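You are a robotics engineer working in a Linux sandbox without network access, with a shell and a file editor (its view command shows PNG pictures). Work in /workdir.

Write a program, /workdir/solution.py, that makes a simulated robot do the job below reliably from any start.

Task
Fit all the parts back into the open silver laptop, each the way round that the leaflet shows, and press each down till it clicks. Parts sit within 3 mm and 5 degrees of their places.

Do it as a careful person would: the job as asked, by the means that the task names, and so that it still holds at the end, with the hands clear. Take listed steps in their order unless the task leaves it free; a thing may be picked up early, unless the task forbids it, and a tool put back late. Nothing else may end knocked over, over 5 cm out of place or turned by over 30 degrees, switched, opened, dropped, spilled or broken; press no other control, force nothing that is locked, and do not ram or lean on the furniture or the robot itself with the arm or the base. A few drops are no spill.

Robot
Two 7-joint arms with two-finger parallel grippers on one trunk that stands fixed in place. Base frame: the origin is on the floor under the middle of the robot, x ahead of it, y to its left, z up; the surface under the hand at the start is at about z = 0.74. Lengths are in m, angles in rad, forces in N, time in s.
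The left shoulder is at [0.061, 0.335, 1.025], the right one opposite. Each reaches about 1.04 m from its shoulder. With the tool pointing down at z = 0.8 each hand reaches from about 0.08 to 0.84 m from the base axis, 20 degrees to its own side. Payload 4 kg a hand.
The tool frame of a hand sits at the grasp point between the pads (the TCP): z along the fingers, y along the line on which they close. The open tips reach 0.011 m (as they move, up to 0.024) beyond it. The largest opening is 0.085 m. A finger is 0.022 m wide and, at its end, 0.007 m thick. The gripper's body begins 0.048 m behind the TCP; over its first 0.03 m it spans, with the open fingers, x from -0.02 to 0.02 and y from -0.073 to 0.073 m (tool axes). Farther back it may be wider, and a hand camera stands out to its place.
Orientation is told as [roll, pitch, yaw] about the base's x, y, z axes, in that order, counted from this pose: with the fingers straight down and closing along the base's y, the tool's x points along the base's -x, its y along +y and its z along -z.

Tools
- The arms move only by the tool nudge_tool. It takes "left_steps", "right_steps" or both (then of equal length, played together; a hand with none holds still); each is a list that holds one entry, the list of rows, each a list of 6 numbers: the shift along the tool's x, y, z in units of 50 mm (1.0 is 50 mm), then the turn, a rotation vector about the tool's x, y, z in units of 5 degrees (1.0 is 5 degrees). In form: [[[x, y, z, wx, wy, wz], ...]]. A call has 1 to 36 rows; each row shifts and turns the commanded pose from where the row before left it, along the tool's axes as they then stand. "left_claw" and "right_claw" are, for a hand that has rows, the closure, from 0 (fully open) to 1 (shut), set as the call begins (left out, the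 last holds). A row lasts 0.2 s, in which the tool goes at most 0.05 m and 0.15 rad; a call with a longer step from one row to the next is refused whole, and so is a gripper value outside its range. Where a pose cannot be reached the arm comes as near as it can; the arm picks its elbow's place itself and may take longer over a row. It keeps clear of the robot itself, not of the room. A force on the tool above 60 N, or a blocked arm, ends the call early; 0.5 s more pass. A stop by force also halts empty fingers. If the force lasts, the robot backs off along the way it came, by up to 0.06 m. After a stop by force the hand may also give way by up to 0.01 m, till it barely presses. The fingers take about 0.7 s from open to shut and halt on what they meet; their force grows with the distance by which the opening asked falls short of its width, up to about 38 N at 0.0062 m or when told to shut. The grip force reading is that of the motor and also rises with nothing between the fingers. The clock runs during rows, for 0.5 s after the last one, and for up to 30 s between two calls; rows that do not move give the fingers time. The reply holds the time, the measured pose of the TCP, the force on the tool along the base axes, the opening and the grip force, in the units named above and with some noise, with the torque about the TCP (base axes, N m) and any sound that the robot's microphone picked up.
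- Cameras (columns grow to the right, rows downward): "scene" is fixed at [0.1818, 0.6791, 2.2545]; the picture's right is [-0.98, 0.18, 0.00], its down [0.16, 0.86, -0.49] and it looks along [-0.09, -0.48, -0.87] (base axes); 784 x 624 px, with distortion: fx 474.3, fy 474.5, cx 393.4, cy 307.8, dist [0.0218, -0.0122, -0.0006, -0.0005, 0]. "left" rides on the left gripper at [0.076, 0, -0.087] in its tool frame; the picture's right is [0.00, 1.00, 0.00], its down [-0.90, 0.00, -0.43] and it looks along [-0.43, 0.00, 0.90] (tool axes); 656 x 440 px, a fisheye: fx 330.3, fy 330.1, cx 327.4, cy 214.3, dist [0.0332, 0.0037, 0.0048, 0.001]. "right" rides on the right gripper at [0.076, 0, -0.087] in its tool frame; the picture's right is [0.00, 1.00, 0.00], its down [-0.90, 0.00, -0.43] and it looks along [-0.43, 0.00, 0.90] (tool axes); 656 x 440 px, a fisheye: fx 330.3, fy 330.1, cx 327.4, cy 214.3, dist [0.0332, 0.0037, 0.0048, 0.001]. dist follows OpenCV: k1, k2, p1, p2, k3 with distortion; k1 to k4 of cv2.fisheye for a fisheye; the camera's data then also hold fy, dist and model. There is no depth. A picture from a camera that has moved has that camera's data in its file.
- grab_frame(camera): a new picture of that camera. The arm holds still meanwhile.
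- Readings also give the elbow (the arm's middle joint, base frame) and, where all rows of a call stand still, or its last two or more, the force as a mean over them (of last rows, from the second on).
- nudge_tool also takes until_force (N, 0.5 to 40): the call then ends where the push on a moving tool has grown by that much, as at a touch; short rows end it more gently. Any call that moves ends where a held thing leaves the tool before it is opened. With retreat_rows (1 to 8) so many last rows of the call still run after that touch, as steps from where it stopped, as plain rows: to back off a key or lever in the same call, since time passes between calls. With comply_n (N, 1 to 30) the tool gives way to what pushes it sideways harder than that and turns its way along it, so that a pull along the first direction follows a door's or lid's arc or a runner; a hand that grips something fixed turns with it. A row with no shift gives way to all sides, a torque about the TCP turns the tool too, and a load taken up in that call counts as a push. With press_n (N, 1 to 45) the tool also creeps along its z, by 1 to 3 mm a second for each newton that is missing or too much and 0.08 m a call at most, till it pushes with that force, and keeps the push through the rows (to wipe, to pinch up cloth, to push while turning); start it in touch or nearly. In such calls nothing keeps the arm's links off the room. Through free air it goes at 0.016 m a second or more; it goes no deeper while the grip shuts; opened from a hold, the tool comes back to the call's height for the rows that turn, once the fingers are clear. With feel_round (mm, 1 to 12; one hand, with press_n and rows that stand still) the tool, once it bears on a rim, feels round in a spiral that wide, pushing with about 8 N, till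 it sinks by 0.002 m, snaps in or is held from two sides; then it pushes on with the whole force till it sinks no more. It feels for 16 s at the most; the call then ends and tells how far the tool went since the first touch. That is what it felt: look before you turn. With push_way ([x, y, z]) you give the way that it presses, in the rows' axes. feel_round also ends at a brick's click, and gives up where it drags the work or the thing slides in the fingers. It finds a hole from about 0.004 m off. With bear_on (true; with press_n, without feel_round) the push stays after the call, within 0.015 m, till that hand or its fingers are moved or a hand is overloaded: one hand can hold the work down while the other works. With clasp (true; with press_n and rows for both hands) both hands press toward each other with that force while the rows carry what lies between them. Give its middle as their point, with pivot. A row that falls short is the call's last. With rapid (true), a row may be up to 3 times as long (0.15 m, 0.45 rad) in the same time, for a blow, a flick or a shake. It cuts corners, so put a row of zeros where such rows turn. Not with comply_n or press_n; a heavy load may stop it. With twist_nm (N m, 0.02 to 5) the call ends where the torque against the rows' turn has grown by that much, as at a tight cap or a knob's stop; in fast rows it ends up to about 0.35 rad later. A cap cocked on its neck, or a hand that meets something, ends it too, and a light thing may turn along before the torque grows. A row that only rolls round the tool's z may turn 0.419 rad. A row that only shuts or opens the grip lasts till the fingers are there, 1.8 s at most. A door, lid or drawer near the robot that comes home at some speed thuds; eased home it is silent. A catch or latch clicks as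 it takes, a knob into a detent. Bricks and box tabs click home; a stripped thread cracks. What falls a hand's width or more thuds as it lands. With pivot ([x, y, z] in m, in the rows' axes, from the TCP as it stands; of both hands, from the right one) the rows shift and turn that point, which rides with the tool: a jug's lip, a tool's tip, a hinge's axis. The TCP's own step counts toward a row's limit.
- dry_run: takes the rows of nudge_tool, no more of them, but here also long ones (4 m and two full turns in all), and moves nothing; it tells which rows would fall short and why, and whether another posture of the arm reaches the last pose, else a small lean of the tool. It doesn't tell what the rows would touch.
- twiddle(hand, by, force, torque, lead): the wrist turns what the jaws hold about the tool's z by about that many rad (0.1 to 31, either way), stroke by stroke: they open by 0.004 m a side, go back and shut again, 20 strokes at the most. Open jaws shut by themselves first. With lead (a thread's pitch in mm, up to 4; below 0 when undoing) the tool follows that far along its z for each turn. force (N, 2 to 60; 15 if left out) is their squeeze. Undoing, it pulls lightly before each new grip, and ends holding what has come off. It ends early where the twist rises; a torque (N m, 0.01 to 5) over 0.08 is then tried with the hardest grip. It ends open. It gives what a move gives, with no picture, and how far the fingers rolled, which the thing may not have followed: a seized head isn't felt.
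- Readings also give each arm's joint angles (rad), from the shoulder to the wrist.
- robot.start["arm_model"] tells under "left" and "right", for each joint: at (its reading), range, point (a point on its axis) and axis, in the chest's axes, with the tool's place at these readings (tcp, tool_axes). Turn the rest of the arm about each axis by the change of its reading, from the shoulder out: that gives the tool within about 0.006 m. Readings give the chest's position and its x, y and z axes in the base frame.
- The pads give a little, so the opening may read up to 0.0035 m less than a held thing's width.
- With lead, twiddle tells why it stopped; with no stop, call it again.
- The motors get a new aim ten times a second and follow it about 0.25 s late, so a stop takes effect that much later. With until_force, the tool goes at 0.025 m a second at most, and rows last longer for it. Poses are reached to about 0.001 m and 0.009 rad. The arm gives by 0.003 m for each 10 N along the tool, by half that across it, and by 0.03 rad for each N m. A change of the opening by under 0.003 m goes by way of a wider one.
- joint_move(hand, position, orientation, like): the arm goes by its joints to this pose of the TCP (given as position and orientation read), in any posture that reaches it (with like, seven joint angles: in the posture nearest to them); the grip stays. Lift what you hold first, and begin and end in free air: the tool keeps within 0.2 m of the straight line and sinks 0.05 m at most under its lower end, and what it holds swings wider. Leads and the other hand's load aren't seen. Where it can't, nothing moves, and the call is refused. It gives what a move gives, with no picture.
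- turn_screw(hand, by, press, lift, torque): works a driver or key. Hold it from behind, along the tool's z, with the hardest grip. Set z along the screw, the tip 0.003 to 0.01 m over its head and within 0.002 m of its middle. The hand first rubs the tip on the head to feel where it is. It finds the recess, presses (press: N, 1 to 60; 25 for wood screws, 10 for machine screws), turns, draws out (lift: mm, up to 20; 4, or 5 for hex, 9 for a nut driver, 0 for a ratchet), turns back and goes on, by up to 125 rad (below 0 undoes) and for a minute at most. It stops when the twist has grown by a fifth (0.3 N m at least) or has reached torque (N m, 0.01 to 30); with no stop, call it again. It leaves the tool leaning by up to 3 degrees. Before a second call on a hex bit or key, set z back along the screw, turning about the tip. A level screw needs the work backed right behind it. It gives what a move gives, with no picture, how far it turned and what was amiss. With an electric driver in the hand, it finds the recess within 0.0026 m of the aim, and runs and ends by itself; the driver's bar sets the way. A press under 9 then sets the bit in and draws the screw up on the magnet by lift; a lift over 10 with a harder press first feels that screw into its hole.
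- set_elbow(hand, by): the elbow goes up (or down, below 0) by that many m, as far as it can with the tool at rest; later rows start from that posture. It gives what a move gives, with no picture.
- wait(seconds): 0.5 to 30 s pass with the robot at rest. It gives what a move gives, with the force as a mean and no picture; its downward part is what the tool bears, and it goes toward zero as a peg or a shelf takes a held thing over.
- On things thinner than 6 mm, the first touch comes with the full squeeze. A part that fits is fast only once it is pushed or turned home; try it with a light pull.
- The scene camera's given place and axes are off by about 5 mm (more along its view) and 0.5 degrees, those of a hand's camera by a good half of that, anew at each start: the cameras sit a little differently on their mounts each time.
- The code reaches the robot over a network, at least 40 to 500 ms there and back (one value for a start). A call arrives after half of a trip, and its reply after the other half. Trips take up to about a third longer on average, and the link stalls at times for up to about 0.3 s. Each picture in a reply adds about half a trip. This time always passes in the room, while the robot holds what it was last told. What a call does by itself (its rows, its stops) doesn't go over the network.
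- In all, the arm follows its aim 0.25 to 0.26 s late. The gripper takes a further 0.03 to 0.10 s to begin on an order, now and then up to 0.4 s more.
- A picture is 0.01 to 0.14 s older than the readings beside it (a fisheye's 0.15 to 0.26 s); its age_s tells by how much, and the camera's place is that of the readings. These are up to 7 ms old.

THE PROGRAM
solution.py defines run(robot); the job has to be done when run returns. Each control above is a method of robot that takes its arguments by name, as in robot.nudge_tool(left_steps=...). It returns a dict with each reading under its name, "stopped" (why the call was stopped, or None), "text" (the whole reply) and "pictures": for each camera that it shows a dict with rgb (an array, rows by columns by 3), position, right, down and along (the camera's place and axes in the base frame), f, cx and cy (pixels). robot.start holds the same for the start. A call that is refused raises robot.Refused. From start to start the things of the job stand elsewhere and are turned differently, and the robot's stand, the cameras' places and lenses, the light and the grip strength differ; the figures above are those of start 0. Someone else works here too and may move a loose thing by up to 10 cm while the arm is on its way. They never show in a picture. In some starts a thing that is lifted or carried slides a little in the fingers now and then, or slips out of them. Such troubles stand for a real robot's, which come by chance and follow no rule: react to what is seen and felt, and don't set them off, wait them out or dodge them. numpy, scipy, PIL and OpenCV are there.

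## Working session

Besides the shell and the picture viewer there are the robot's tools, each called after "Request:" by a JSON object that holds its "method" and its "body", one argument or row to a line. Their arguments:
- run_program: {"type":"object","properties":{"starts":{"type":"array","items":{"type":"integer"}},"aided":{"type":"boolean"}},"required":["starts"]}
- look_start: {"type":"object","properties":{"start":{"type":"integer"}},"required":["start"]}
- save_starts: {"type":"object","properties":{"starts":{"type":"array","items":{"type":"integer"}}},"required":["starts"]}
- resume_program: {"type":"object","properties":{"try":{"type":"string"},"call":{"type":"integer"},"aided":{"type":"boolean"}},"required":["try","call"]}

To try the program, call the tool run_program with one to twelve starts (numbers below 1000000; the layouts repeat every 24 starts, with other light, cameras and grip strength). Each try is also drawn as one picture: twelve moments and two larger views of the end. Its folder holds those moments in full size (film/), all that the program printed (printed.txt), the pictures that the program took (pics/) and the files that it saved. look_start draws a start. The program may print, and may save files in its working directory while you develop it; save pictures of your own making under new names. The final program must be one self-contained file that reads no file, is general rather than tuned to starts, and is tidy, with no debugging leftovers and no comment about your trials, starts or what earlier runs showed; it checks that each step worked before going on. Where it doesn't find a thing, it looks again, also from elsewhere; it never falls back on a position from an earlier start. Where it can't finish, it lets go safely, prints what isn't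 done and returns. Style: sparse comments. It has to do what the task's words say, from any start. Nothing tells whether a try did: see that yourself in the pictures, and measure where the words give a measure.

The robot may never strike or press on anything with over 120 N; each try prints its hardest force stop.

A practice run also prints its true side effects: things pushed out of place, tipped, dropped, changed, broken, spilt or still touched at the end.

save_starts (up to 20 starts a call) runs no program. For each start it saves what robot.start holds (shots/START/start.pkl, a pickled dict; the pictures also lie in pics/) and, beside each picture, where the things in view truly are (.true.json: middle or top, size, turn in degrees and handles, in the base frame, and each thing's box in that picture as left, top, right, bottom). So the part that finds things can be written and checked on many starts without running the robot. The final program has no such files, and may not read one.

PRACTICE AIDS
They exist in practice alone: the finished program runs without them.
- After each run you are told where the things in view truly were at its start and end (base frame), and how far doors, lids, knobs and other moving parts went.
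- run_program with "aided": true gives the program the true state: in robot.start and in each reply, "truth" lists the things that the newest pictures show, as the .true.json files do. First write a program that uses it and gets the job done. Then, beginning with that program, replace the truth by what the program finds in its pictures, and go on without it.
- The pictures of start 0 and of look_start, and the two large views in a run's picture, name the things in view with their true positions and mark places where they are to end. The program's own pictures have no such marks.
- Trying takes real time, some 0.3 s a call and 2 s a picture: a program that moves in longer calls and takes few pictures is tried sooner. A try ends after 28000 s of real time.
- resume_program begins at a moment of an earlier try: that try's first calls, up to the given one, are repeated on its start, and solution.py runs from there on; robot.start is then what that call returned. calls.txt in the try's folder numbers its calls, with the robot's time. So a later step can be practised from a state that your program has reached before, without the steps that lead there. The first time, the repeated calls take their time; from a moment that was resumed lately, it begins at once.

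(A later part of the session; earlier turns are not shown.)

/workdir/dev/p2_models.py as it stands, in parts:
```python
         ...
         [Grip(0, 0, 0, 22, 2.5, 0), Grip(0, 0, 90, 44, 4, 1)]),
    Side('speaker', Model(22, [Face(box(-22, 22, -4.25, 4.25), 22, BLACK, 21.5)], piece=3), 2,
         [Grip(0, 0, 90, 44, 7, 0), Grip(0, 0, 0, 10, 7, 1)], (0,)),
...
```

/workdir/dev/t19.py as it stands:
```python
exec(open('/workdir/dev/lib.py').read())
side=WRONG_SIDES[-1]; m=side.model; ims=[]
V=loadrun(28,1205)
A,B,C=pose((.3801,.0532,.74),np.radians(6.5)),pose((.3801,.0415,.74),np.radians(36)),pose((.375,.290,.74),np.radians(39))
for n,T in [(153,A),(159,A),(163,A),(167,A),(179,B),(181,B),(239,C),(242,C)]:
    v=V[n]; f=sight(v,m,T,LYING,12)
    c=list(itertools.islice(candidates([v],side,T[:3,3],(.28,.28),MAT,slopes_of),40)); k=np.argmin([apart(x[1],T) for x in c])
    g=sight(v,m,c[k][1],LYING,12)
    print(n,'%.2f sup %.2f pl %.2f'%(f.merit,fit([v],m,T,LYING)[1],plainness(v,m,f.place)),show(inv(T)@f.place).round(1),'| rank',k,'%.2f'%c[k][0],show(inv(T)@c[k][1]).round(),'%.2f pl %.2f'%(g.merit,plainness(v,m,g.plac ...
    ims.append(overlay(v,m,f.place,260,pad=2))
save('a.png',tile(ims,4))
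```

View /workdir/pics/a.png

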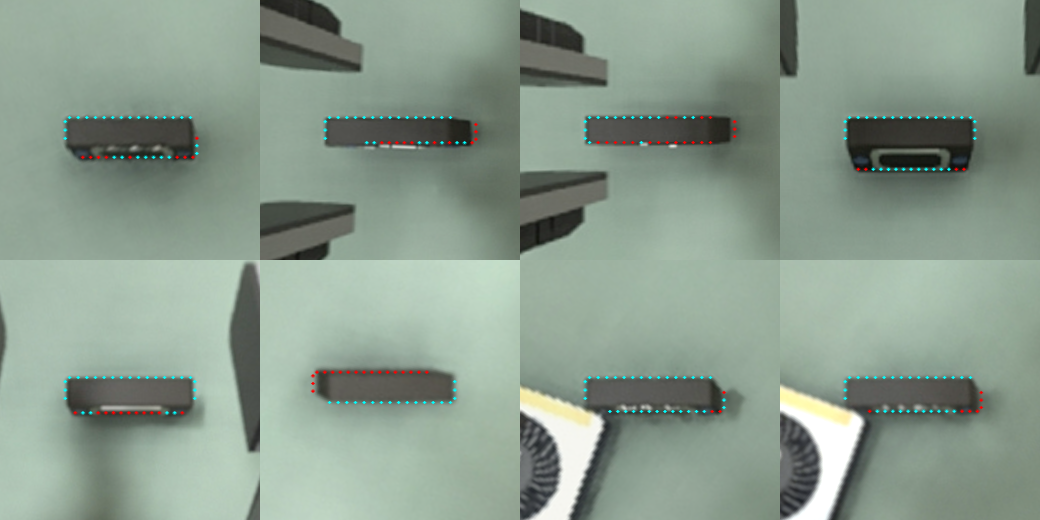

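```bash
cd /workdir/dev; sed -i 's/Model(22, \[Face(box(-22, 22, -4.25, 4.25), 22, BLACK, 21.5)\]/Model(14, [Face(box(-21.9, 21.9, -4.65, 4.65), 21.8, BLACK, 21)]/' p2_models.py; python3 t19.py; echo; sed -i 's/MAT,slopes_of/MAT,tones_of/' t19.py; python3 t19.py
```

```text
153 0.92 sup 0.96 pl 1.00 [ 0.4 -0.2 -0.  -0.   0.  -0.1] | rank 17 0.60 [-1.  2.  0.  0.  0.  2.] 0.93 pl 1.00
159 0.69 sup 0.62 pl 0.89 [ 0.6 -0.3  0.   0.  -0.  -0.2] | rank 2 0.69 [-4.  0.  0.  0.  0.  2.] 0.37 pl 0.81
163 0.68 sup 0.63 pl 0.86 [ 0.7 -0.3  0.  -0.  -0.   0.1] | rank 4 0.64 [-4. -1.  0.  0.  0.  2.] 0.68 pl 0.86
167 0.80 sup 0.74 pl 1.00 [-0.1 -0.4 -0.  -0.  -0.  -0. ] | rank 4 0.67 [0. 3. 0. 0. 0. 2.] 0.82 pl 1.00
179 0.83 sup 0.90 pl 0.89 [-0.1 -0.3 -0.  -0.   0.   0.4] | rank 21 0.61 [-1.  1.  0.  0.  0. -2.] 0.83 pl 0.89
181 0.72 sup 0.63 pl 1.00 [-0.7 -0.6 -0.   0.  -0.   0.5] | rank 0 0.76 [ 1. -1.  0.  0.  0. -2.] 0.72 pl 1.00
239 0.84 sup 0.83 pl 0.94 [ 0.1 -0.1 -0.  -0.   0.  -0.3] | rank 15 0.55 [-1.  1.  0.  0.  0. -5.] 0.84 pl 0.94
242 0.75 sup 0.71 pl 0.92 [ 0.3 -0.2 -0.  -0.   0.  -0.1] | rank 8 0.53 [-0. 11.  0.  0.  0.  4.] 0.19 pl 0.47

153 0.92 sup 0.96 pl 1.00 [ 0.4 -0.2 -0.  -0.   0.  -0.1] | rank 9 0.62 [0. 1. 0. 0. 0. 2.] 0.93 pl 1.00
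159 0.69 sup 0.62 pl 0.89 [ 0.6 -0.3  0.   0.  -0.  -0.2] | rank 1 0.79 [ 4. -0.  0.  0.  0.  2.] 0.69 pl 0.89
163 0.68 sup 0.63 pl 0.86 [ 0.7 -0.3  0.  -0.  -0.   0.1] | rank 1 0.81 [ 6. -1.  0.  0.  0.  2.] 0.68 pl 0.86
167 0.80 sup 0.74 pl 1.00 [-0.1 -0.4 -0.  -0.  -0.  -0. ] | rank 1 0.67 [0. 3. 0. 0. 0. 2.] 0.82 pl 1.00
179 0.83 sup 0.90 pl 0.89 [-0.1 -0.3 -0.  -0.   0.   0.4] | rank 3 0.60 [-0.  2.  0.  0.  0. -2.] 0.83 pl 0.89
181 0.72 sup 0.63 pl 1.00 [-0.7 -0.6 -0.   0.  -0.   0.5] | rank 0 0.83 [-2. -0.  0.  0.  0. -2.] 0.72 pl 1.00
239 0.84 sup 0.83 pl 0.94 [ 0.1 -0.1 -0.  -0.   0.  -0.3] | rank 2 0.61 [ 9. -0.  0.  0.  0. -5.] 0.63 pl 0.81
242 0.75 sup 0.71 pl 0.92 [ 0.3 -0.2 -0.  -0.   0.  -0.1] | rank 3 0.59 [ 4.  0.  0.  0.  0. -5.] 0.74 pl 0.92
```

```bash
cd /workdir && wc -l dev/p[0-9]_*.py && cat mk.sh && cat dev/ed.py && cat dev/p0_head.py dev/p1_shapes.py dev/p2_models.py
```

```text
   65 dev/p0_head.py
   76 dev/p1_shapes.py
  168 dev/p2_models.py
  304 dev/p3_vision.py
  163 dev/p4_arm.py
  196 dev/p5_scene.py
  270 dev/p6_plan.py
  448 dev/p7_job.py
 1690 total
cd /workdir; cat dev/p[0-9]_*.py dev/rec.py "$@" > solution.py; python3 -c "import solution"
def sub(f,a,b):
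    import glob
    f=glob.glob('/workdir/dev/'+f+'*.py')[0]
    s=open(f).read(); assert s.count(a)==1,(f,a,s.count(a)); open(f,'w').write(s.replace(a,b))
def cut(f,a,b,new):
    import glob
    f=glob.glob('/workdir/dev/'+f+'*.py')[0]
    s=open(f).read(); assert s.count(a)==1,(f,a,s.count(a)); i=s.index(a); j=s.index(b,i+1) if b else len(s); open(f,'w').write(s[:i]+new+s[j:])
"""Refit the parts of the silver laptop, in the order and the way round that its leaflet shows."""
import contextlib
import copy
import functools
import itertools
from collections import Counter, namedtuple

import cv2
import numpy as np
from scipy import fft
from scipy.optimize import least_squares
from scipy.spatial.transform import Rotation

BENCH_Z = 0.74
MM = 0.001


# Geometry: poses are 4 x 4 matrices.

def pose(position=(0, 0, 0), yaw=0.0, lean=(0, 0)):
    c, s = np.cos(yaw), np.sin(yaw)
    out = np.eye(4)
    out[:3, :3] = np.array([[c, -s, 0], [s, c, 0], [0, 0, 1]]) @ cv2.Rodrigues(np.array([*lean, 0.0]))[0]
    out[:3, 3] = position
    return out


def apply(frame, points):
    return np.asarray(points) @ frame[:3, :3].T + frame[:3, 3]


def inv(frame):
    return np.linalg.inv(frame)


def shifted(frame, x=0.0, y=0.0, z=0.0):
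    out = frame.copy()
    out[:3, 3] += (x, y, z)
    return out


def yaw_of(frame):
    return np.arctan2(frame[1, 0] - frame[0, 1], frame[0, 0] + frame[1, 1])


def lean_of(frame):
    return Rotation.from_matrix((pose(yaw=-yaw_of(frame)) @ frame)[:3, :3]).as_rotvec()[:2]


def levelled(frame):
    return pose(frame[:3, 3], yaw_of(frame))


def tilt_of(frame):
    return np.arccos(np.clip(frame[2, 2], -1, 1))


def wrap(angle, period=2 * np.pi):
    return (angle + period / 2) % period - period / 2


def apart(a, b):
    return np.linalg.norm(a[:2, 3] - b[:2, 3])


# Looks of things, in mm: flat faces drawn from the bottom up. A face's wall is the height of the
# side below its outline; faces with wall None give colour but no edges.

Face = namedtuple('Face', 'outline z colour wall', defaults=[0])


def box(x0, x1, y0, y1, radius=0):
    if not radius:
        return np.array([[x1, y1], [x0, y1], [x0, y0], [x1, y0]], float)
    corners = box(x0 + radius, x1 - radius, y0 + radius, y1 - radius)
    steps = np.linspace(0, 1, 4 if radius < 8 else 7)
    return np.array([corner + radius * np.array([np.cos(a), np.sin(a)])
                     for k, corner in enumerate(corners) for a in (k + steps) * np.pi / 2])


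def disc(x, y, radius):
    return box(x - radius, x + radius, y - radius, y + radius, radius)


class Model:
    def __init__(self, height, faces, piece=4.0):
        self.faces, self.height = faces, height * MM
        corners = np.vstack([face.outline for face in faces]) * MM
        self.low, self.high = corners.min(0), corners.max(0)
        self.radius = np.linalg.norm(corners, axis=1).max()
        self.top = max(face.z for face in faces) * MM
        self.corners = np.array(list(itertools.product(*zip(self.low, self.high), (0, self.top))))
        edges = np.array([edge for k in range(len(faces)) for edge in self._edges(k, piece)])
        self.middle, self.half, self.wall = edges[:, :3] * MM, edges[:, 3:6] * MM, edges[:, 6] * MM
        self.contrast = edges[:, 7:]
        grid = itertools.product(*np.linspace(self.low, self.high, 32)[1:-1].T / MM)
        covered = [(point, faces[k]) for point in grid if (k := self._face_at(point)) >= 0]
        self.dots = np.array([(*point, face.z) for point, face in covered]) * MM
        self.colours = np.array([face.colour for _, face in covered], np.float32)

    def _face_at(self, point):
        inside = [k for k, face in enumerate(self.faces)
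                  if cv2.pointPolygonTest(face.outline.astype(np.float32), tuple(point), False) > 0]
        return max(inside, default=-1)

    def _edges(self, k, piece):
        face = self.faces[k]
        if face.wall is None:
            return
        for a, b in zip(face.outline, np.roll(face.outline, -1, 0)):
            length = np.linalg.norm(b - a)
            count = int(np.ceil(length / piece - 0.1))
            for i in range(count):
                middle = a + (b - a) * (i + 0.5) / count
                normal = np.array([b[1] - a[1], a[0] - b[0]]) / length
                beyond = self._face_at(middle + 0.6 * normal)
                if self._face_at(middle - 0.6 * normal) != k or beyond > k:
                    continue
                contrast = np.subtract(face.colour, self.faces[beyond].colour) * (beyond >= 0)
                contrast = contrast / max(np.linalg.norm(contrast), 1)
                yield [*middle, face.z, *(b - a) / count / 2, 0, face.wall, *contrast]

    def draw(self, yaw, scale, ground):
        """Top view with scale metres per pixel and its weights, with a rim of ground if given."""
        rim, fine = 0.003 + 0.04 * self.radius, 3
        half = int((self.radius + rim) / scale) + 1
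        size = (2 * half + 1) * fine
        image = np.full((size, size, 3), ground or self.faces[0].colour, np.uint8)
        weight = np.zeros((size, size), np.uint8)
        turn = np.array([[np.cos(yaw), np.sin(yaw)], [-np.sin(yaw), np.cos(yaw)]])
        for face in self.faces:
            points = [np.round(face.outline @ turn * MM * fine / scale + (size - 1) / 2).astype(np.int32)]
            cv2.fillPoly(image, points, face.colour)
            cv2.fillPoly(weight, points, 255)
            if ground:
                cv2.polylines(weight, points, True, 255, int(2 * rim * fine / scale))
        image, weight = (cv2.resize(a, (2 * half + 1,) * 2, interpolation=cv2.INTER_AREA)
                         for a in (image, weight))
        return image.astype(np.float32), weight.astype(np.float32) / 255


MAT, PINK = (125, 146, 128), (190, 145, 155)
WHITE, SHINY, STEEL, GREY = (225, 222, 215), (195, 195, 190), (160, 158, 155), (88, 88, 90)
DARK, BLACK = (62, 61, 58), (45, 44, 42)
GREEN, BLUE, OLIVE, MOSS = (66, 112, 70), (52, 88, 145), (100, 108, 60), (70, 83, 51)
YELLOW, GOLD, COPPER, ORANGE = (225, 190, 60), (205, 170, 85), (195, 125, 75), (225, 125, 60)

LAPTOP = Model(12.5, [
    Face(box(-170, 170, -118, 118), 15.5, STEEL, None),
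    Face(box(-167.5, 167.5, -115.55, 115.55), 15.5, GREY),
    Face(box(160, 170, -92, 48), 10, GREY, None),
    Face(box(-170, -160, -118, -35), 10, GREY, None),
    Face(box(-86.1, 86.1, 59.9, 98.1), 10.4, DARK),
    Face(box(-150.2, -113.8, 78.9, 93.1), 10.4, DARK),
    Face(box(113.8, 150.2, 78.9, 93.1), 10.4, DARK),
    Face(box(-136.2, -87.8, -100.2, -51.8), 10.3, DARK),
    Face(box(-162, -150, -102, -48), 14.3, BLACK, 3.8),
    Face(box(140, 158.1, 4, 36.2), 13.2, DARK, 2.7),
    Face(box(135.9, 158.1, -84, -27.8), 13.2, DARK, 2.7),
    Face(box(35.9, 124.1, -24, 40.1), 10.2, STEEL),
    Face(box(44.6, 115.5, -15, 31.1), 10.9, DARK),
    Face(box(26, 128.1, -110, -29.9), 10.2, STEEL),
    Face(box(-50, 27, -110, -99), 10.2, STEEL, None),
    Face(box(36.6, 55.5, -73, -51), 14.4, DARK, 3.9),
    Face(np.array([[24.2, 48.2], [-163.8, 48.2], [-163.8, -38], [-76, -38], [-76, -95], [24.2, -95]]),
         13.6, GREEN, 1.4),
    Face(box(-145.1, -102.9, 34.9, 45.1), 13.6, WHITE),
    Face(box(-168, -150, 17.5, 32), 20, STEEL, None),
    Face(box(-67.8, -8.2, 15, 37), 16.8, WHITE),
    Face(box(-62, -14, 42, 46), 16.8, WHITE, None),
    Face(box(-43, -17, -31, -5), 14.5, OLIVE, None),
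    Face(box(19, 35, -10, 26), 15, BLACK, None),
    Face(box(35, 38, -8, 24), 14, GOLD),
    Face(box(19, 27.5, -76, -48), 15, BLACK, None),
    Face(box(-81, -51, -113, -99), 16, STEEL, None),
    Face(box(131, 161, -113, -99), 16, STEEL, None),
    *[Face(disc(x, y, 3.55), 13.7, GOLD) for x, y in ((-158, 42), (-86, 42), (18, 42), (-70, -89), (18, -89))],
    *[Face(disc(x, y, 2.05), 15, GOLD) for x, y in
      ((-160, 108), (-100, 108), (100, 108), (160, 108), (-160, 58), (160, 54))],
], piece=7)
LEAFLET_EDGE = Model(5, [
    Face(box(-14, 20, -226, 226), 0, MAT, None),
    Face(box(0, 20, -210, 210), 5, WHITE),
], piece=20)
SHEET = Model(0, [Face(box(4, 301, -210, 210), 2, WHITE)], piece=15)
SHEET.middle, SHEET.half = (apply(pose(lean=(0, -np.pi / 3)), points) for points in (SHEET.middle, SHEET.half))
FAN = Model(10.8, [
    Face(box(-28, 28, -28, 28, 3), 10.7, STEEL),
    Face(box(-28, -22.5, -24, 24), 11.2, YELLOW),
    Face(disc(0.9, 0, 20.9), 10.9, (55, 55, 55)),
    Face(box(-6.1, 7.9, -3.6, 3.6), 10.7, (190, 188, 182)),
])
PIPE = Model(6, [
    Face(box(-75.5, -59.5, -51, 4), 5, (150, 95, 55), None),
    Face(box(41.8, 75.2, 17.3, 50.7), 5, (215, 152, 85), 4.8),
    Face(np.array([[41.5, 37.8], [-39, 37.8], [-52, 36.8], [-62, 33.6], [-68.8, 27.8], [-71.3, 20], [-71.3, -51],
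                   [-63.7, -51], [-63.7, 19], [-62, 23.7], [-58, 26.9], [-50.5, 29.2], [-39, 30.2], [41.5, 30.2]]),
         7.7, COPPER),
    Face(box(40, 73, 30.2, 37.8), 7.7, COPPER, None),
    Face(box(-71.3, -63.7, -51, -20), 7.7, COPPER, None),
], piece=6)
RAM = Model(2.5, [
    Face(box(-33.7, 33.7, -15, 15), 2.2, GREEN, 0.8),
    Face(box(-32, 32, 11.6, 15), 2.3, GOLD),
    Face(box(3, 29.2, -9.6, 2.8), 3.6, (195, 193, 188)),
    Face(box(-29.6, -18.2, -10.7, 3.7), 3, GREY, None),
    Face(box(-14.6, -3.2, -10.7, 3.7), 3, GREY, None),
    Face(box(-15, 15, 4.5, 9.7), 3, DARK),
])
CELL = Model(5.3, [
    Face(disc(0, 0, 10.2), 5.1, YELLOW, 4.8),
    Face(disc(0, 0, 6.2), 5.5, SHINY),
])
WIFI = Model(3, [
    Face(box(-13.5, 13.5, -15, 15), 1.3, GREEN, 0.8),
    Face(box(-13.5, -11, -13, 13), 1.3, GOLD, None),
    Face(box(-10.5, 10.5, -10.3, 12.4), 3.9, WHITE),
    Face(box(-7.6, 7.6, -3, 9.4), 3.9, STEEL),
    *[Face(box(x - 1, x + 1, -3, 9.4), 3.9, STEEL, None) for x in (-6.6, 6.6)],
    Face(disc(1, -12.7, 1.3), 2, GOLD, None),
    Face(disc(7, -12.7, 1.3), 2, GOLD, None),
], piece=3)
CHARGER = Model(5, [
    Face(box(-13, 13, -20, 20), 1.3, GREEN, 1.2),
    Face(box(-11.3, -6.9, -5.1, 5.1), 3.7, WHITE),
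    Face(box(-4, 12.5, -6.6, 6.6), 11.3, YELLOW, 9.7),
], piece=3)
PORTS = Model(4, [
    Face(box(-15, 15, -32, 32), 1.3, BLUE, 0.8),
    Face(box(-12.7, -7.4, -9.1, 9.1), 3.4, WHITE),
    Face(box(-2, 14.9, 3.9, 18), 8.2, SHINY),
    Face(box(-2, 14.9, -18, -3.9), 8.2, SHINY),
])
DISK = Model(8.2, [
    Face(box(-38.9, 38.9, -26.7, 26.7), 8, (180, 178, 175)),
    Face(box(-27.8, 34.9, -22, 22), 8.3, WHITE, None),
    Face(box(-24, 29, -18, 7), 8.3, (185, 182, 175), None),
    Face(box(-27.8, 34.9, 11.9, 22.9), 8.3, ORANGE),
    Face(box(-39, -33.3, -17.5, 17.5), 8.2, DARK),
])
SPEAKER = Model(10, [
    Face(box(-22, 22, -11, 11), 9.3, BLACK, 8.5),
    Face(box(-14.3, 14.3, -8.7, 8.7, 5.5), 10.1, (180, 178, 170)),
    Face(box(-11.4, 11.4, -6, 6, 4), 10.2, BLACK),
    Face(disc(-18, 0, 2.65), 10.3, (105, 135, 195)),
    Face(disc(18, 0, 2.65), 10.3, (105, 135, 195)),
])
BATTERY = Model(10.5, [
    Face(box(-89.8, 89.8, -22.9, 22.9), 10.1, (56, 54, 52), 9.2),
    Face(box(-79.9, -54.5, -22.9, -12), 10.9, (200, 195, 185), 4.8),
    Face(box(44, 76.4, -14.6, 1.9), 10.8, (175, 175, 175)),
    Face(box(-35, 75, 8, 14), 10.8, GREY, None),
], piece=6)

# A grip: its middle, the turn of the closing line from the part's y axis, the part's width there,
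# the finger tips' height over the part's foot (mm, degrees), how much it is disliked, and whether
# the fingers have room for it in the bay.
Grip = namedtuple('Grip', 'x y turn width tips cost fits', defaults=[True])
# A kind of part: its bays in the laptop, how many turns of it look alike, and spots to press on.
Kind = namedtuple('Kind', 'name model bays symmetry grips spots')

LEAFLET_ORDER = [
    Kind('fan', FAN, [(-112, -76, 10.7)], 1,
         [Grip(0, 0, 0, 56, 4, 0), Grip(0, 0, 90, 56, 4, 0)], [(0, 0, 11)]),
    Kind('heat pipe', PIPE, [(-88.5, -52, 14.6)], 1,
         [Grip(0, 34, 0, 8, 2.5, 0), Grip(58.5, 34, 90, 34, 1.5, 6)], [(58.5, 34, 8), (0, 34, 8)]),
    Kind('ram board', RAM, [(-38, 26, 16.8)], 1,
         [Grip(0, 0, 0, 30, -2, 0), Grip(0, 0, 90, 67.6, -2, 4)], [(0, 0, 3.6)]),
    Kind('clock cell', CELL, [(92, -64, 12.8)], 4,
         [Grip(0, 0, turn, 20.4, 1, 0) for turn in (0, 90)], [(0, 0, 5.5)]),
    Kind('wifi module', WIFI, [(46, -62, 14.6)], 1,
         [Grip(0, 0, 90, 27, -2.5, 0), Grip(0, 0, 0, 30, -2.5, 0), Grip(0, 1, 90, 21.2, 0.5, 2),
          Grip(0, 1, 0, 23.4, 0.5, 2.5)], [(0, 0, 4)]),
    Kind('charging board', CHARGER, [(149, 20, 13.6)], 1,
         [Grip(4.2, 0, 90, 16.5, 5, 0), Grip(4.2, 0, 0, 13.2, 5, 1.2)], [(2, 0, 11.3)]),
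    Kind('port board', PORTS, [(147, -56, 13.6)], 1,
         [Grip(6.5, 0, 0, 36, 3, 0), Grip(6.5, 0, 90, 17, 4.4, 1.5)], [(2, 0, 8.2)]),
    Kind('disk', DISK, [(80, 8, 11.5)], 1,
         [Grip(0, 0, 0, 54, 2.5, 0), Grip(0, 0, 90, 78, 3.5, 3)], [(0, 0, 8.3)]),
    Kind('speaker', SPEAKER, [(-132, 86, 10.6), (132, 86, 10.6)], 2,
         [Grip(0, 0, 0, 22, 2.5, 0), Grip(0, 0, 90, 44, 4, 1)], [(0, 0, 10.2)]),
    Kind('battery', BATTERY, [(0, 79, 10.6)], 1,
         [Grip(0, 0, 0, 46, 3.5, 0)], [(0, 0, 10.8)]),
]

# How a part looks and is gripped when it has fallen on its face or stands on edge, and the heights
# over the bench at which it can be told from its surroundings.
Side = namedtuple('Side', 'name model symmetry grips heights', defaults=[(0, 0.013)])

WRONG_SIDES = [
    Side('ram board', Model(2.5, [Face(box(-32, 32, -15, 0), 2.2, GOLD, None),
                                  Face(box(-33.7, 33.7, -11.4, 15), 2.2, MOSS),
                                  *[Face(box(x - 5.6, x + 5.6, -5, 10.7), 3.2, DARK) for x in (-24, -9, 9, 24)],
                                  Face(box(-29.6, 29.6, -10.5, -3.3), 3.2, DARK, None)]), 1,
         [Grip(0, 0, 0, 30, -1, 0), Grip(0, 0, 90, 67.6, -1, 4)]),
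    Side('clock cell', Model(5.5, [Face(disc(0, 0, 10.2), 5.5, YELLOW, 4.8)], piece=2), 4,
         [Grip(0, 0, turn, 20.4, 1, 0) for turn in (0, 45, 90, 135)]),
    Side('wifi module', Model(3.5, [Face(box(-13.5, 0, -13.5, 13.5), 3.5, GOLD, None),
                                    Face(box(-10.7, 13.5, -15, 15), 3.5, MOSS)], piece=3), 1,
         [Grip(0, 0, 90, 27, 0, 0), Grip(0, 0, 0, 30, 0, 0)]),
    Side('charging board', Model(11, [Face(box(-13, 13, -20, 20), 11, MOSS)], piece=3), 2,
         [Grip(0, 0, 90, 26, 4, 0), Grip(0, 0, 0, 40, 4, 1)]),
    Side('port board', Model(7.8, [Face(box(-15, 15, -32, 32), 7.8, MOSS)]), 2,
         [Grip(0, 0, 90, 30, 2, 0), Grip(0, 0, 0, 64, 2, 2)]),
    Side('speaker', Model(10, [Face(box(-22, 22, -11, 11), 10, BLACK, 8.5)]), 2,
         [Grip(0, 0, 0, 22, 2.5, 0), Grip(0, 0, 90, 44, 4, 1)]),
    Side('speaker', Model(14, [Face(box(-21.9, 21.9, -4.65, 4.65), 21.8, BLACK, 21)], piece=3), 2,
         [Grip(0, 0, 90, 44, 7, 0), Grip(0, 0, 0, 10, 7, 1)], (0,)),
]
```

```bash
cd /workdir && cat dev/p3_vision.py dev/p4_arm.py
```

```text
# Vision. A hand's frame has its origin at the TCP and is level when the fingers point down.

TOOL = np.diag([-1.0, 1, -1, 1])
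LENS = pose((-0.0763, 0, 0.0869), np.pi / 2, (np.pi - 0.4448, 0))
TONES = np.array([[1 / 3, 1 / 3, 1 / 3], [1.2, -1.2, 0], [0.45, 0.45, -0.9]], np.float32)
# Leeway of a fitted pose: x, y, z in mm, then turns about them in degrees.
LYING, ANYHOW = (5, 5, 0.01, 0.01, 0.01, 5), (5, 5, 5, 4, 4, 5)
GRIPPED, SLID = np.array([(3, 1, 0.4, 0.4, 0.8, 0.5), (0.7, 0.7, 1.2, 1, 5, 0.5)])
# How far edges are sought in the rounds of a fit, in pixels.
NARROW, BROAD = (6, 4, 2.5), (14, 9, 6, 4, 2.5)


def tip_depth(opening):
    """How far the finger tips reach beyond the TCP; they swing on links."""
    return np.sqrt(0.0572 ** 2 - (opening / 2 - 0.0054) ** 2) - 0.0328


def nudged(frame, change):
    return frame @ pose(change[:3], change[5], change[3:5])


class View:
    """A picture from a hand camera. The array mount holds that camera's mounting error."""

    def __init__(self, picture, hand, opening, mount):
        self.hand, self.mount = hand, mount
        self.focal = np.array([picture['f'], picture.get('fy', picture['f'])])
        self.centre = np.array([picture['cx'], picture['cy']])
        self.dist = np.array(picture['dist'][:4])
        self.image = picture['rgb'].astype(np.float32)
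        self.free = np.zeros(self.image.shape[:2], np.uint8)
        self.free[3:-45, 3:-3] = 1
        pad, tip = opening / 2, tip_depth(opening)
        finger = [(pad - 0.001, 0.001), (pad + 0.008, 0.001), (pad + 0.017, -0.02),
                  (pad + 0.02, -0.04), (pad - 0.001, -0.04)]
        links = [(pad, -0.042), (pad + 0.036, -0.042), (0.075, -0.09), (0.003, -0.085)]
        for side, (half, profile) in itertools.product((1, -1), ((0.012, finger), (0.02, links))):
            points = [(x, side * y, -tip - z) for x in (-half, half) for y, z in profile]
            self.free = self.without([apply(hand, points)]).free

    @property
    def lens(self):
        return nudged(self.hand @ LENS, self.mount)

    def project(self, points):
        local = apply(inv(self.lens), points)
        off_axis = np.hypot(local[..., 0], local[..., 1]) + 1e-12
        angle = np.arctan2(off_axis, local[..., 2])
        bent = angle * np.polyval([*self.dist[::-1], 1], angle ** 2)
        return local[..., :2] * (bent / off_axis)[..., None] * self.focal + self.centre

    def without(self, bodies):
        """The same view with these convex bodies masked out."""
        view = copy.copy(self)
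        view.free = self.free.copy()
        for body in bodies:
            filled = (body[:, None] + body[None]).reshape(-1, 3) / 2
            hull = cv2.convexHull(np.clip(self.project(filled), -2000, 2000).astype(np.int32))
            cv2.fillConvexPoly(view.free, hull, 0)
            cv2.polylines(view.free, [hull], True, 0, 5)
        return view


def sample(image, pixels, how=cv2.INTER_LINEAR):
    return cv2.remap(image, np.clip(pixels, -9999, 9999).astype(np.float32), None, how)


def top_view(views, centre, reach, scale):
    """Stitch the views on the level plane through centre; columns run along x, rows along y."""
    xs, ys = (c + np.arange(-int(r / scale), int(r / scale) + 1) * scale for c, r in zip(centre, reach))
    points = np.stack([*np.meshgrid(xs, ys), np.full((len(ys), len(xs)), centre[2])], -1)
    image, best = np.zeros(points.shape, np.float32), np.zeros(points.shape[:2])
    for view in views:
        pixels, offset = view.project(points), points - view.lens[:3, 3]
        height = abs(offset[0, 0, 2])
        merit = sample(view.free, pixels, cv2.INTER_NEAREST) * height / np.linalg.norm(offset, axis=-1) ** 3
        soft = cv2.GaussianBlur(view.image, (0, 0), max(0.3, 0.35 * scale * view.focal[0] / height))
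        image = np.where((merit > best)[..., None], sample(soft, pixels), image)
        best = np.maximum(best, merit)
    return points, image, (best > 0).astype(np.float32)


def white_balance(view):
    """Gains that give the mat, the greener half of what is seen on the bench, its own colour."""
    _, image, seen = top_view([view], (0.55, 0, BENCH_Z), (0.3, 0.48), 0.005)
    colours = image[seen > 0]
    green = colours[:, 1] / (colours[:, 0] + colours[:, 2] + 1)
    return np.float32(MAT / np.median(colours[green > np.median(green)], 0))


def likeness(both, spread_a, spread_b):
    """A correlation that also asks for similar contrast."""
    return both / (0.7 * np.sqrt(spread_a * spread_b) + 0.15 * (spread_a + spread_b))


def tones_of(image):
    return image @ TONES.T


def slopes_of(image):
    """Where edges are and which way they run; faint ones count almost fully."""
    slope = cv2.Sobel(image, -1, 1, 0) + 1j * cv2.Sobel(image, -1, 0, 1)
    strength, way = (np.abs(slope) ** 2).sum(-1), (slope ** 2).sum(-1)
    return 100 * np.dstack([strength, way.real, way.imag]) / (strength[..., None] + 30 ** 2)


def match(views, model, centre, reach, scale, yaws, ground, shown=0.6, traits=tones_of):
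    """Yield (likeness, pose), the best first, for a level model whose foot is within reach of centre."""
    margin = 1.04 * model.radius + 0.003 + 2 * scale
    points, image, valid = top_view(views, np.add(centre, (0, 0, model.height)), np.add(reach, margin), scale)
    tones = traits(image) * valid[..., None]
    shape = [fft.next_fast_len(n, True) for n in valid.shape]
    seen = fft.rfft2(np.array([*tones.transpose(2, 0, 1), (tones ** 2).sum(-1), valid]), shape)
    best = turned = None
    for yaw in yaws:
        drawn, weight = model.draw(yaw, scale, ground)
        drawn = traits(cv2.GaussianBlur(drawn, (0, 0), 0.6))
        layers = np.array([*drawn.transpose(2, 0, 1), (drawn ** 2).sum(-1), np.ones_like(weight)])
        want = fft.rfft2(layers * weight, shape).conj()
        size = len(weight)
        sums = fft.irfft2(np.array([(seen[:3] * want[:3]).sum(0), seen[0] * want[4], seen[4] * want[0],
                                    seen[3] * want[4], seen[4] * want[3], seen[4] * want[4]]), shape)
        sums = sums[:, :valid.shape[0] - size + 1, :valid.shape[1] - size + 1]
        share = sums[5] / weight.sum()
        both, a, b, aa, bb = sums[:5] / np.maximum(sums[5], 1)
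        score = likeness(both - a * b, np.maximum(aa - a * a, 1), np.maximum(bb - b * b, 1))
        score = np.where(share > shown, score - 0.1 * (1 - share), -1)
        if best is None:
            best, turned = np.full(score.shape, -2.0), np.zeros(score.shape)
        turned[score > best] = yaw
        best = np.maximum(best, score)
    while best.max() > -2:
        row, column = np.unravel_index(best.argmax(), best.shape)
        x, y, _ = points[row + size // 2, column + size // 2]
        yield best[row, column], pose((x, y, centre[2]), turned[row, column])
        cv2.circle(best, (int(column), int(row)), int(0.02 / scale), -2, -1)


def find_edges(view, model, place, span):
    """Model points, the pixels of their edges within span pixels, the normals there, and weights."""
    outward = np.cross(model.half, (0, 0, 1))
    facing = ((apply(inv(place), view.lens[:3, 3]) - model.middle) * outward).sum(1) > 0
    points = model.middle - np.outer(model.wall * facing, (0, 0, 1))
    pixels = view.project(apply(place, points))
    along = (view.project(apply(place, points + model.half)) - view.project(apply(place, points - model.half))) / 2
    normal = along[:, ::-1] * (-1, 1) / (np.linalg.norm(along, axis=1, keepdims=True) + 1e-9)
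    steps = np.arange(-span - 1, span + 1.1, 0.5)
    lines = pixels[:, None] + normal[:, None] * steps[:, None]
    profile = np.mean([sample(view.image, lines + along[:, None] * t, cv2.INTER_CUBIC)
                       for t in np.linspace(-0.8, 0.8, 7)], 0)
    slope = cv2.GaussianBlur(profile[:, :-2] - profile[:, 2:], (5, 1), 1.0)
    strength = np.where(model.contrast.any(1)[:, None], (slope * model.contrast[:, None]).sum(-1),
                        np.linalg.norm(slope, axis=-1))
    before, here, after = strength[:, :-2], strength[:, 1:-1], strength[:, 2:]
    peaks = (here > before) & (here >= after) & (here > 2.5)
    merit = peaks * np.sqrt(np.abs(here)) * np.exp(-(steps[2:-2] / span) ** 2)
    pick = (np.arange(len(points)), merit.argmax(1))
    bend = np.minimum(before[pick] + after[pick] - 2 * here[pick], -1e-6)
    offset = steps[2:-2][pick[1]] + np.clip(0.25 * (before[pick] - after[pick]) / bend, -0.5, 0.5)
    ends = pixels[:, None] + along[:, None] * np.array([[-0.8], [0], [0.8]])
    visible = sample(view.free, ends, cv2.INTER_NEAREST).all(1)
    weight = peaks[pick] * np.sqrt(np.clip(here[pick] / 20, 0, 1) * np.clip(np.linalg.norm(along, axis=1) / 4, 0, 1))
    weight *= np.where(model.wall * facing > 0, 0.5, 1)
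    return points[visible], (pixels + normal * offset[:, None])[visible], normal[visible], weight[visible]


def fit(views, model, place, slack, mount=None, spans=NARROW):
    """Fit a pose to the edges in the views, within the leeway slack.

    Gives the pose and the share of its edges that were seen, in the direction where that is least.
    A given mounting error is fitted in place.
    """
    leeway = np.r_[np.multiply(slack[:3], MM), np.radians(slack[3:])]
    mount_leeway = np.array([0.004] * 3 + [0.006] * 3)
    state = np.zeros(6) if mount is None else np.r_[np.zeros(6), mount / mount_leeway]

    def misses(state):
        if mount is not None:
            mount[:] = state[6:] * mount_leeway
        moved = nudged(place, state[:6] * leeway)
        return np.concatenate([((view.project(apply(moved, points)) - pixels) * normal).sum(1)
                               for view, (points, pixels, normal, _) in zip(views, edges)])

    for span in spans:
        edges = [find_edges(view, model, nudged(place, state[:6] * leeway), span) for view in views]
        weight = np.concatenate([edge[3] for edge in edges])
        for width in (span, span / 3, span / 5):
            trust = weight / np.sqrt(1 + (misses(state) / width) ** 2)
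            state = least_squares(lambda s: np.r_[misses(s) * trust, s], state, max_nfev=3, method='trf',
                                  x_scale=100).x
    normals = np.concatenate([edge[2] for edge in edges])
    tolerance = max(1.2, 0.7 * MM * views[0].focal[0] / np.linalg.norm((views[0].lens - place)[:3, 3]))
    close = normals[(np.abs(misses(state)) < tolerance) & (weight > 0)]
    overall = len(close) / (len(normals) + 1) * np.eye(2)
    shares = np.linalg.solve(normals.T @ normals + 3 * np.eye(2), close.T @ close + 3 * overall)
    return nudged(place, state[:6] * leeway), np.linalg.eigvals(shares).real.min()


Sighting = namedtuple('Sighting', 'merit place')
NOTHING = Sighting(0, None)


def best_of(sightings):
    return max(sightings, key=lambda sighting: sighting.merit, default=NOTHING)


def colours_seen(view, model, place):
    pixels = view.project(apply(place, model.dots))[None]
    return sample(view.image, pixels)[0], sample(view.free, pixels, cv2.INTER_NEAREST)[0] > 0


def clearest(views, model, place):
    return max(views, key=lambda view: colours_seen(view, model, place)[1].mean() ** 2
               / np.linalg.norm(view.lens[:3, 3] - place[:3, 3]))


def sight(view, model, guess, slack, sheen=0):
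    """Fit a pose and rate it from 0 to 1 by its edges and its colours, which may vary by sheen."""
    if colours_seen(view, model, guess)[1].mean() < 0.25:
        return NOTHING
    place, support = fit([view], model, guess, slack)
    colours, shown = colours_seen(view, model, place)
    if shown.mean() < 0.25:
        return NOTHING
    a, b = (c[shown] @ TONES.T - (c[shown].mean(), 0, 0) for c in (colours, model.colours))
    alike = likeness(*((c * d).sum() + sheen ** 2 * len(a) for c, d in ((a, b), (a, a), (b, b))))
    return Sighting(0.6 * support + 0.4 * alike, place)


def tipped(model, place):
    """A pose tipped four ways about the middle of the model's top."""
    top = levelled(place @ pose((0, 0, model.height)))
    leans = np.diag(np.minimum(0.4, 0.02 / (model.high - model.low)[::-1]))
    return [top @ pose(lean=lean) @ pose((0, 0, -model.height)) for lean in (*leans, *-leans)]


def locate(views, model, place):
    """The best fit in all the views, for a pose whose height and tilt the first one left in doubt."""
    way, best = (views[0].lens - place)[:3, 3], NOTHING
    for guess in (place, *tipped(model, place)):
        for rise in (0, 0.006, -0.006) if best.merit < 0.8 else ():
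            fitted, support = fit(views, model, shifted(guess, *way * rise / way[2]), ANYHOW)
            best = best_of([best, Sighting(support, fitted)])
    return best


def plainness(view, model, place):
    """The share of the outline that a patch of one colour reaches and does not cross."""
    outward = np.cross(model.half, (0, 0, 1)) / np.linalg.norm(model.half, axis=1, keepdims=True)
    facing = ((apply(inv(place), view.lens[:3, 3]) - model.middle) * outward).sum(1) > 0
    beyond = model.middle + 0.0025 * outward - np.outer(model.wall * facing, (0, 0, 1))
    rings = [model.middle - 0.002 * outward, model.middle * (0.4, 0.4, 1), beyond]
    colours = sample(view.image, view.project(apply(place, rings)))
    rim, core, outside = np.linalg.norm((colours - np.median(colours[0], 0)) @ TONES.T, axis=-1)
    return (outside > 1.4 * np.maximum(rim, core) + 4).mean()


def on_wrong_ground(view, model, place, ground):
    ring = box(*np.c_[model.low - 0.008, model.high + 0.008].ravel() / MM, 8) * MM
    red, green, _ = np.median(sample(view.image, view.project(apply(place, ring @ np.eye(2, 3)))[None])[0], 0)
    return (red > green) != (ground[0] > ground[1])


def candidates(views, side, foot, reach, ground, traits=tones_of):
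    """Yield (likeness, pose), the best first, for one side of a part."""
    scale = np.clip(side.model.radius / 16, 0.0012, 0.004)
    turns = int(min(2.5 * side.model.radius / scale, 60) / side.symmetry) + 1
    yaws = np.arange(turns) / turns * 2 * np.pi / side.symmetry
    return match(views, side.model, foot, reach, scale, yaws, ground, traits=traits)


def recognise(views, kind, centre, reach, levels, count, allowed):
    """The best sighting of a part within reach of centre; levels are (height, colour of the ground)."""
    model, best = kind.model, NOTHING
    for height, ground in levels:
        slack = LYING if ground else ANYHOW
        guesses = candidates(views, kind, (*centre[:2], BENCH_Z + height), reach, ground)
        for score, guess in itertools.islice((pair for pair in guesses if allowed(pair[1])), count):
            view = clearest(views, model, guess)
            found = sight(view, model, guess, slack)
            if not ground and max(best.merit - 0.25, 0.25) < found.merit < 0.8:
                merit, place = best_of(sight(view, model, other, slack) for other in tipped(model, found.place))
                found = best_of([found, Sighting(merit - 0.05, place)])
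            if found.merit > max(best.merit - 0.15, 0.3):
                ways = (1, 2, 3) if np.ptp(model.high - model.low) < 0.005 else (2,)
                turned = [found.place @ pose(yaw=k * np.pi / 2) for k in ways if kind.symmetry == 1]
                merit, place = best_of([found, *(sight(view, model, other, slack) for other in turned)])
                doubt = 0.15 * on_wrong_ground(view, model, place, ground) if ground else 0.03
                best = best_of([best, Sighting(merit + 0.2 * (max(score, 0) - 0.7) - doubt, place)])
    return best


def recognise_wrong_side(views, side, centre, reach, count, allowed):
    """The best sighting of a part that has fallen over, on the mat or higher up."""
    model, best = side.model, NOTHING
    for height in side.heights:
        guesses = candidates(views, side, (*centre[:2], BENCH_Z + height), reach, GREY if height else MAT, slopes_of)
        for guess in itertools.islice((guess for _, guess in guesses if allowed(guess)), count):
            view = clearest(views, model, guess)
            merit, place = sight(view, model, guess, ANYHOW if height else LYING, 12)
            if merit and colours_seen(view, model, place)[1].mean() > 0.7:
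                doubt = 0.88 - plainness(view, model, place) if len(model.faces) < 3 else 0.05
                best = best_of([best, Sighting(merit - doubt, place)])
    return best

# Moving an arm.

UPPER_ARM, FOREARM, WRIST = 0.4208, 0.3143, 0.3095
SHORTEST, LONGEST, ACROSS = 0.31, 0.724, 1.15
WIDEST, FINGER = 0.085, 0.011


class Mishap(Exception):
    """A step did not go as planned."""


@functools.lru_cache(None)
def hand_balls(opening):
    """Balls (x, y, z, radius) round the fingers, their links, the gripper, the wrist and the camera."""
    pad, tip = opening / 2 / MM, tip_depth(opening) / MM
    paired = [(8, pad + 3, 3 - tip, 5), (7, pad + 5, 18 - tip, 6), (6, pad + 10, 35 - tip, 10),
              (5, pad + 24, 51 - tip, 8), (0, pad / 2 + 41, 64 - tip, 9), (0, 59, 80 - tip, 10),
              (0, 58, 96 - tip, 11), (0, pad / 2 + 10, 55, 21)]
    single = [(0, 0, 100, 44), (0, 0, 140, 44), (0, 0, 185, 50), (0, 0, 245, 52), (0, 0, 310, 62),
              (40, 0, 96, 18), (-78, 0, 97, 27), (-50, 0, 130, 27)]
    return MM * np.array([(i * x, j * y, z, r) for x, y, z, r in paired for i in (1, -1) for j in (1, -1)] + single)


def angle_between(a, b):
    return np.arccos(np.clip(((a[:3, :3] * b[:3, :3]).sum() - 1) / 2, -1, 1))


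def blend(start, end, share):
    return pose(start[:3, 3] + share * (end[:3, 3] - start[:3, 3]),
                yaw_of(start) + share * wrap(yaw_of(end) - yaw_of(start)),
                lean_of(start) + share * (lean_of(end) - lean_of(start)))


def between(start, end, step):
    """Poses on the straight line from start to end, without the start."""
    count = int(max(np.linalg.norm((end - start)[:3, 3]) / step, angle_between(start, end) / 0.1)) + 1
    return [blend(start, end, k / count) for k in range(1, count + 1)]


def taken_from(picture):
    lens = pose(picture['position'])
    lens[:3, :3] = Rotation.from_matrix(np.array([picture['right'], picture['down'], picture['along']]).T).as_matrix()
    return lens @ inv(LENS)


class Arm:
    def __init__(self, robot, name, readings):
        self.robot, self.name, self.readings = robot, name, readings
        self.side = 1 if name == 'left' else -1
        joints = robot.start['arm_model'][name]['point']
        self.shoulder = np.add(robot.start['chest position'], [*joints[0][:2], joints[1][2]])
        self.aim = self.hand
        self.mount = np.zeros(6)
        self.balance = np.ones(3, np.float32)
        self.clicks = 0

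    def read(self, what):
        return self.readings[f'{self.name}_{what}']

    @property
    def hand(self):
        out = pose(self.read('position'))
        out[:3, :3] = Rotation.from_euler('xyz', self.read('orientation')).as_matrix()
        return out

    def wrist(self, hand):
        """Distance, bearing and height of the wrist from the shoulder."""
        x, y, z = hand[:3, 3] + WRIST * hand[:3, 2] - self.shoulder
        return np.array([np.hypot(x, y), np.arctan2(y, x), z])

    def under_wrist(self, distance, bearing, z, yaw, lean=(0, 0)):
        hand = pose((0, 0, z), yaw, lean)
        hand[:2, 3] = self.shoulder[:2] + distance * np.array([np.cos(bearing), np.sin(bearing)]) - WRIST * hand[:2, 2]
        return hand

    def posture(self, hand):
        """With the elbow up: the arm's stretch, the bend left to the wrist, the last joint's turn from its end."""
        distance, bearing, height = self.wrist(hand)
        stretch = np.hypot(distance, height)
        fold = np.arccos(np.clip((FOREARM ** 2 + stretch ** 2 - UPPER_ARM ** 2) / (2 * FOREARM * stretch), -1, 1))
        forearm = hand[:3, :3].T @ pose(yaw=bearing, lean=(0, fold - np.arctan2(distance, -height)))[:3, :3]
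        bend = min(forearm[2, 0] - 0.33, forearm[2, 2] + 0.38)
        return stretch, bend, self.side * np.arctan2(forearm[1, 2], -forearm[0, 2]) % (2 * np.pi)

    def ease(self, hand):
        """About how many metres a pose lies inside the arm's limits."""
        stretch, bend, twist = self.posture(hand)
        return min(LONGEST - stretch, stretch - SHORTEST, 0.05 * bend, 0.03 * (2.85 - abs(twist - np.pi)),
                   0.3 * (ACROSS + self.side * self.wrist(hand)[1]))

    def swing(self, start, end):
        """Poses that take the wrist round the shoulder and turn the hand as its last joint allows."""
        first, last = (np.r_[self.wrist(hand)[:2], hand[2, 3], yaw_of(hand), lean_of(hand)] for hand in (start, end))
        rough = self.side * (self.posture(end)[2] - self.posture(start)[2]) + last[1] - first[1]
        last[3] = first[3] + rough + wrap(last[3] - first[3] - rough)
        change = np.abs(last - first)
        length = np.linalg.norm([change[0], max(first[0], last[0]) * change[1], change[2]])
        length += WRIST * (np.hypot(*change[4:]) + change[3] * max(tilt_of(start), tilt_of(end)))
        count = int(max(length / 0.045, (change[3] + np.hypot(*change[4:])) / 0.14)) + 1
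        return [self.under_wrist(*row[:4], row[4:]) for row in np.linspace(first, last, count + 1)[1:]]

    def listen(self, reply):
        """Count the catches that took, less those that popped open."""
        sounds = str(reply.get('heard'))
        self.clicks += ('snap' in sounds or 'click' in sounds) - ('pop' in sounds)
        return reply

    def play(self, path, opening=None, **options):
        """Go through the poses; gives the reason if the move was stopped."""
        if opening is not None:
            options[f'{self.name}_claw'] = float(np.clip(1 - opening / WIDEST, 0, 1))
        for first in range(0, len(path), 36):
            poses, rows = [self.aim, *path[first:first + 36]], []
            for a, b in zip(poses, poses[1:]):
                step = TOOL @ inv(a) @ b @ TOOL
                turn = Rotation.from_matrix(step[:3, :3]).as_rotvec(degrees=True)
                rows.append(np.r_[step[:3, 3] / 0.05, turn / 5].round(7).tolist())
            reply = self.robot.nudge_tool(**{f'{self.name}_steps': [rows]}, **options)
            self.readings.update(self.listen(reply))
            self.aim = poses[-1]
            if reply['stopped']:
                self.aim = self.hand if 'measured' in reply['stopped'] else self.stopping_point(poses)
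                return reply['stopped']
        return None

    def stopping_point(self, poses):
        hand, points = self.hand, []
        for a, b in zip(poses, poses[1:]):
            way = (b - a)[:3] * (0.1, 0.1, 0.1, 1)
            gone = (hand - a)[:3] * (0.1, 0.1, 0.1, 1)
            points.append(blend(a, b, np.clip((gone * way).sum() / ((way * way).sum() + 1e-12), -3, 3)))
        misses = [np.linalg.norm((hand - point)[:3] * (0.1, 0.1, 0.1, 1)) for point in points]
        return points[np.argmin(misses)] if min(misses) < 0.004 else hand

    def follow(self, path, opening=None):
        stopped = self.play(path, opening)
        if stopped:
            raise Mishap(stopped)

    def line(self, end, step=0.012):
        return between(self.aim, end, step)

    def touch(self, depth, force, step=0.001):
        """Sink until the push has grown by force; tells whether it did."""
        return bool(self.play(self.line(shifted(self.aim, z=-depth), step), until_force=force))

    def view(self, picture):
        view = View(picture, blend(self.hand, taken_from(picture), 0.5), self.read('opening'), self.mount)
        view.image *= self.balance
        return view

    def look(self):
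        """A picture; it is taken again if the hand was still creeping."""
        for again in (False, True):
            if again:
                self.play([self.aim])
            picture = self.listen(self.robot.grab_frame(camera=self.name))['pictures'][self.name]
            creep = pose((0, 0, 0.06)) @ inv(self.hand) @ taken_from(picture) @ pose((0, 0, -0.06))
            if apart(creep, pose()) < MM and angle_between(creep, pose()) < 0.007:
                break
        return self.view(picture)
```

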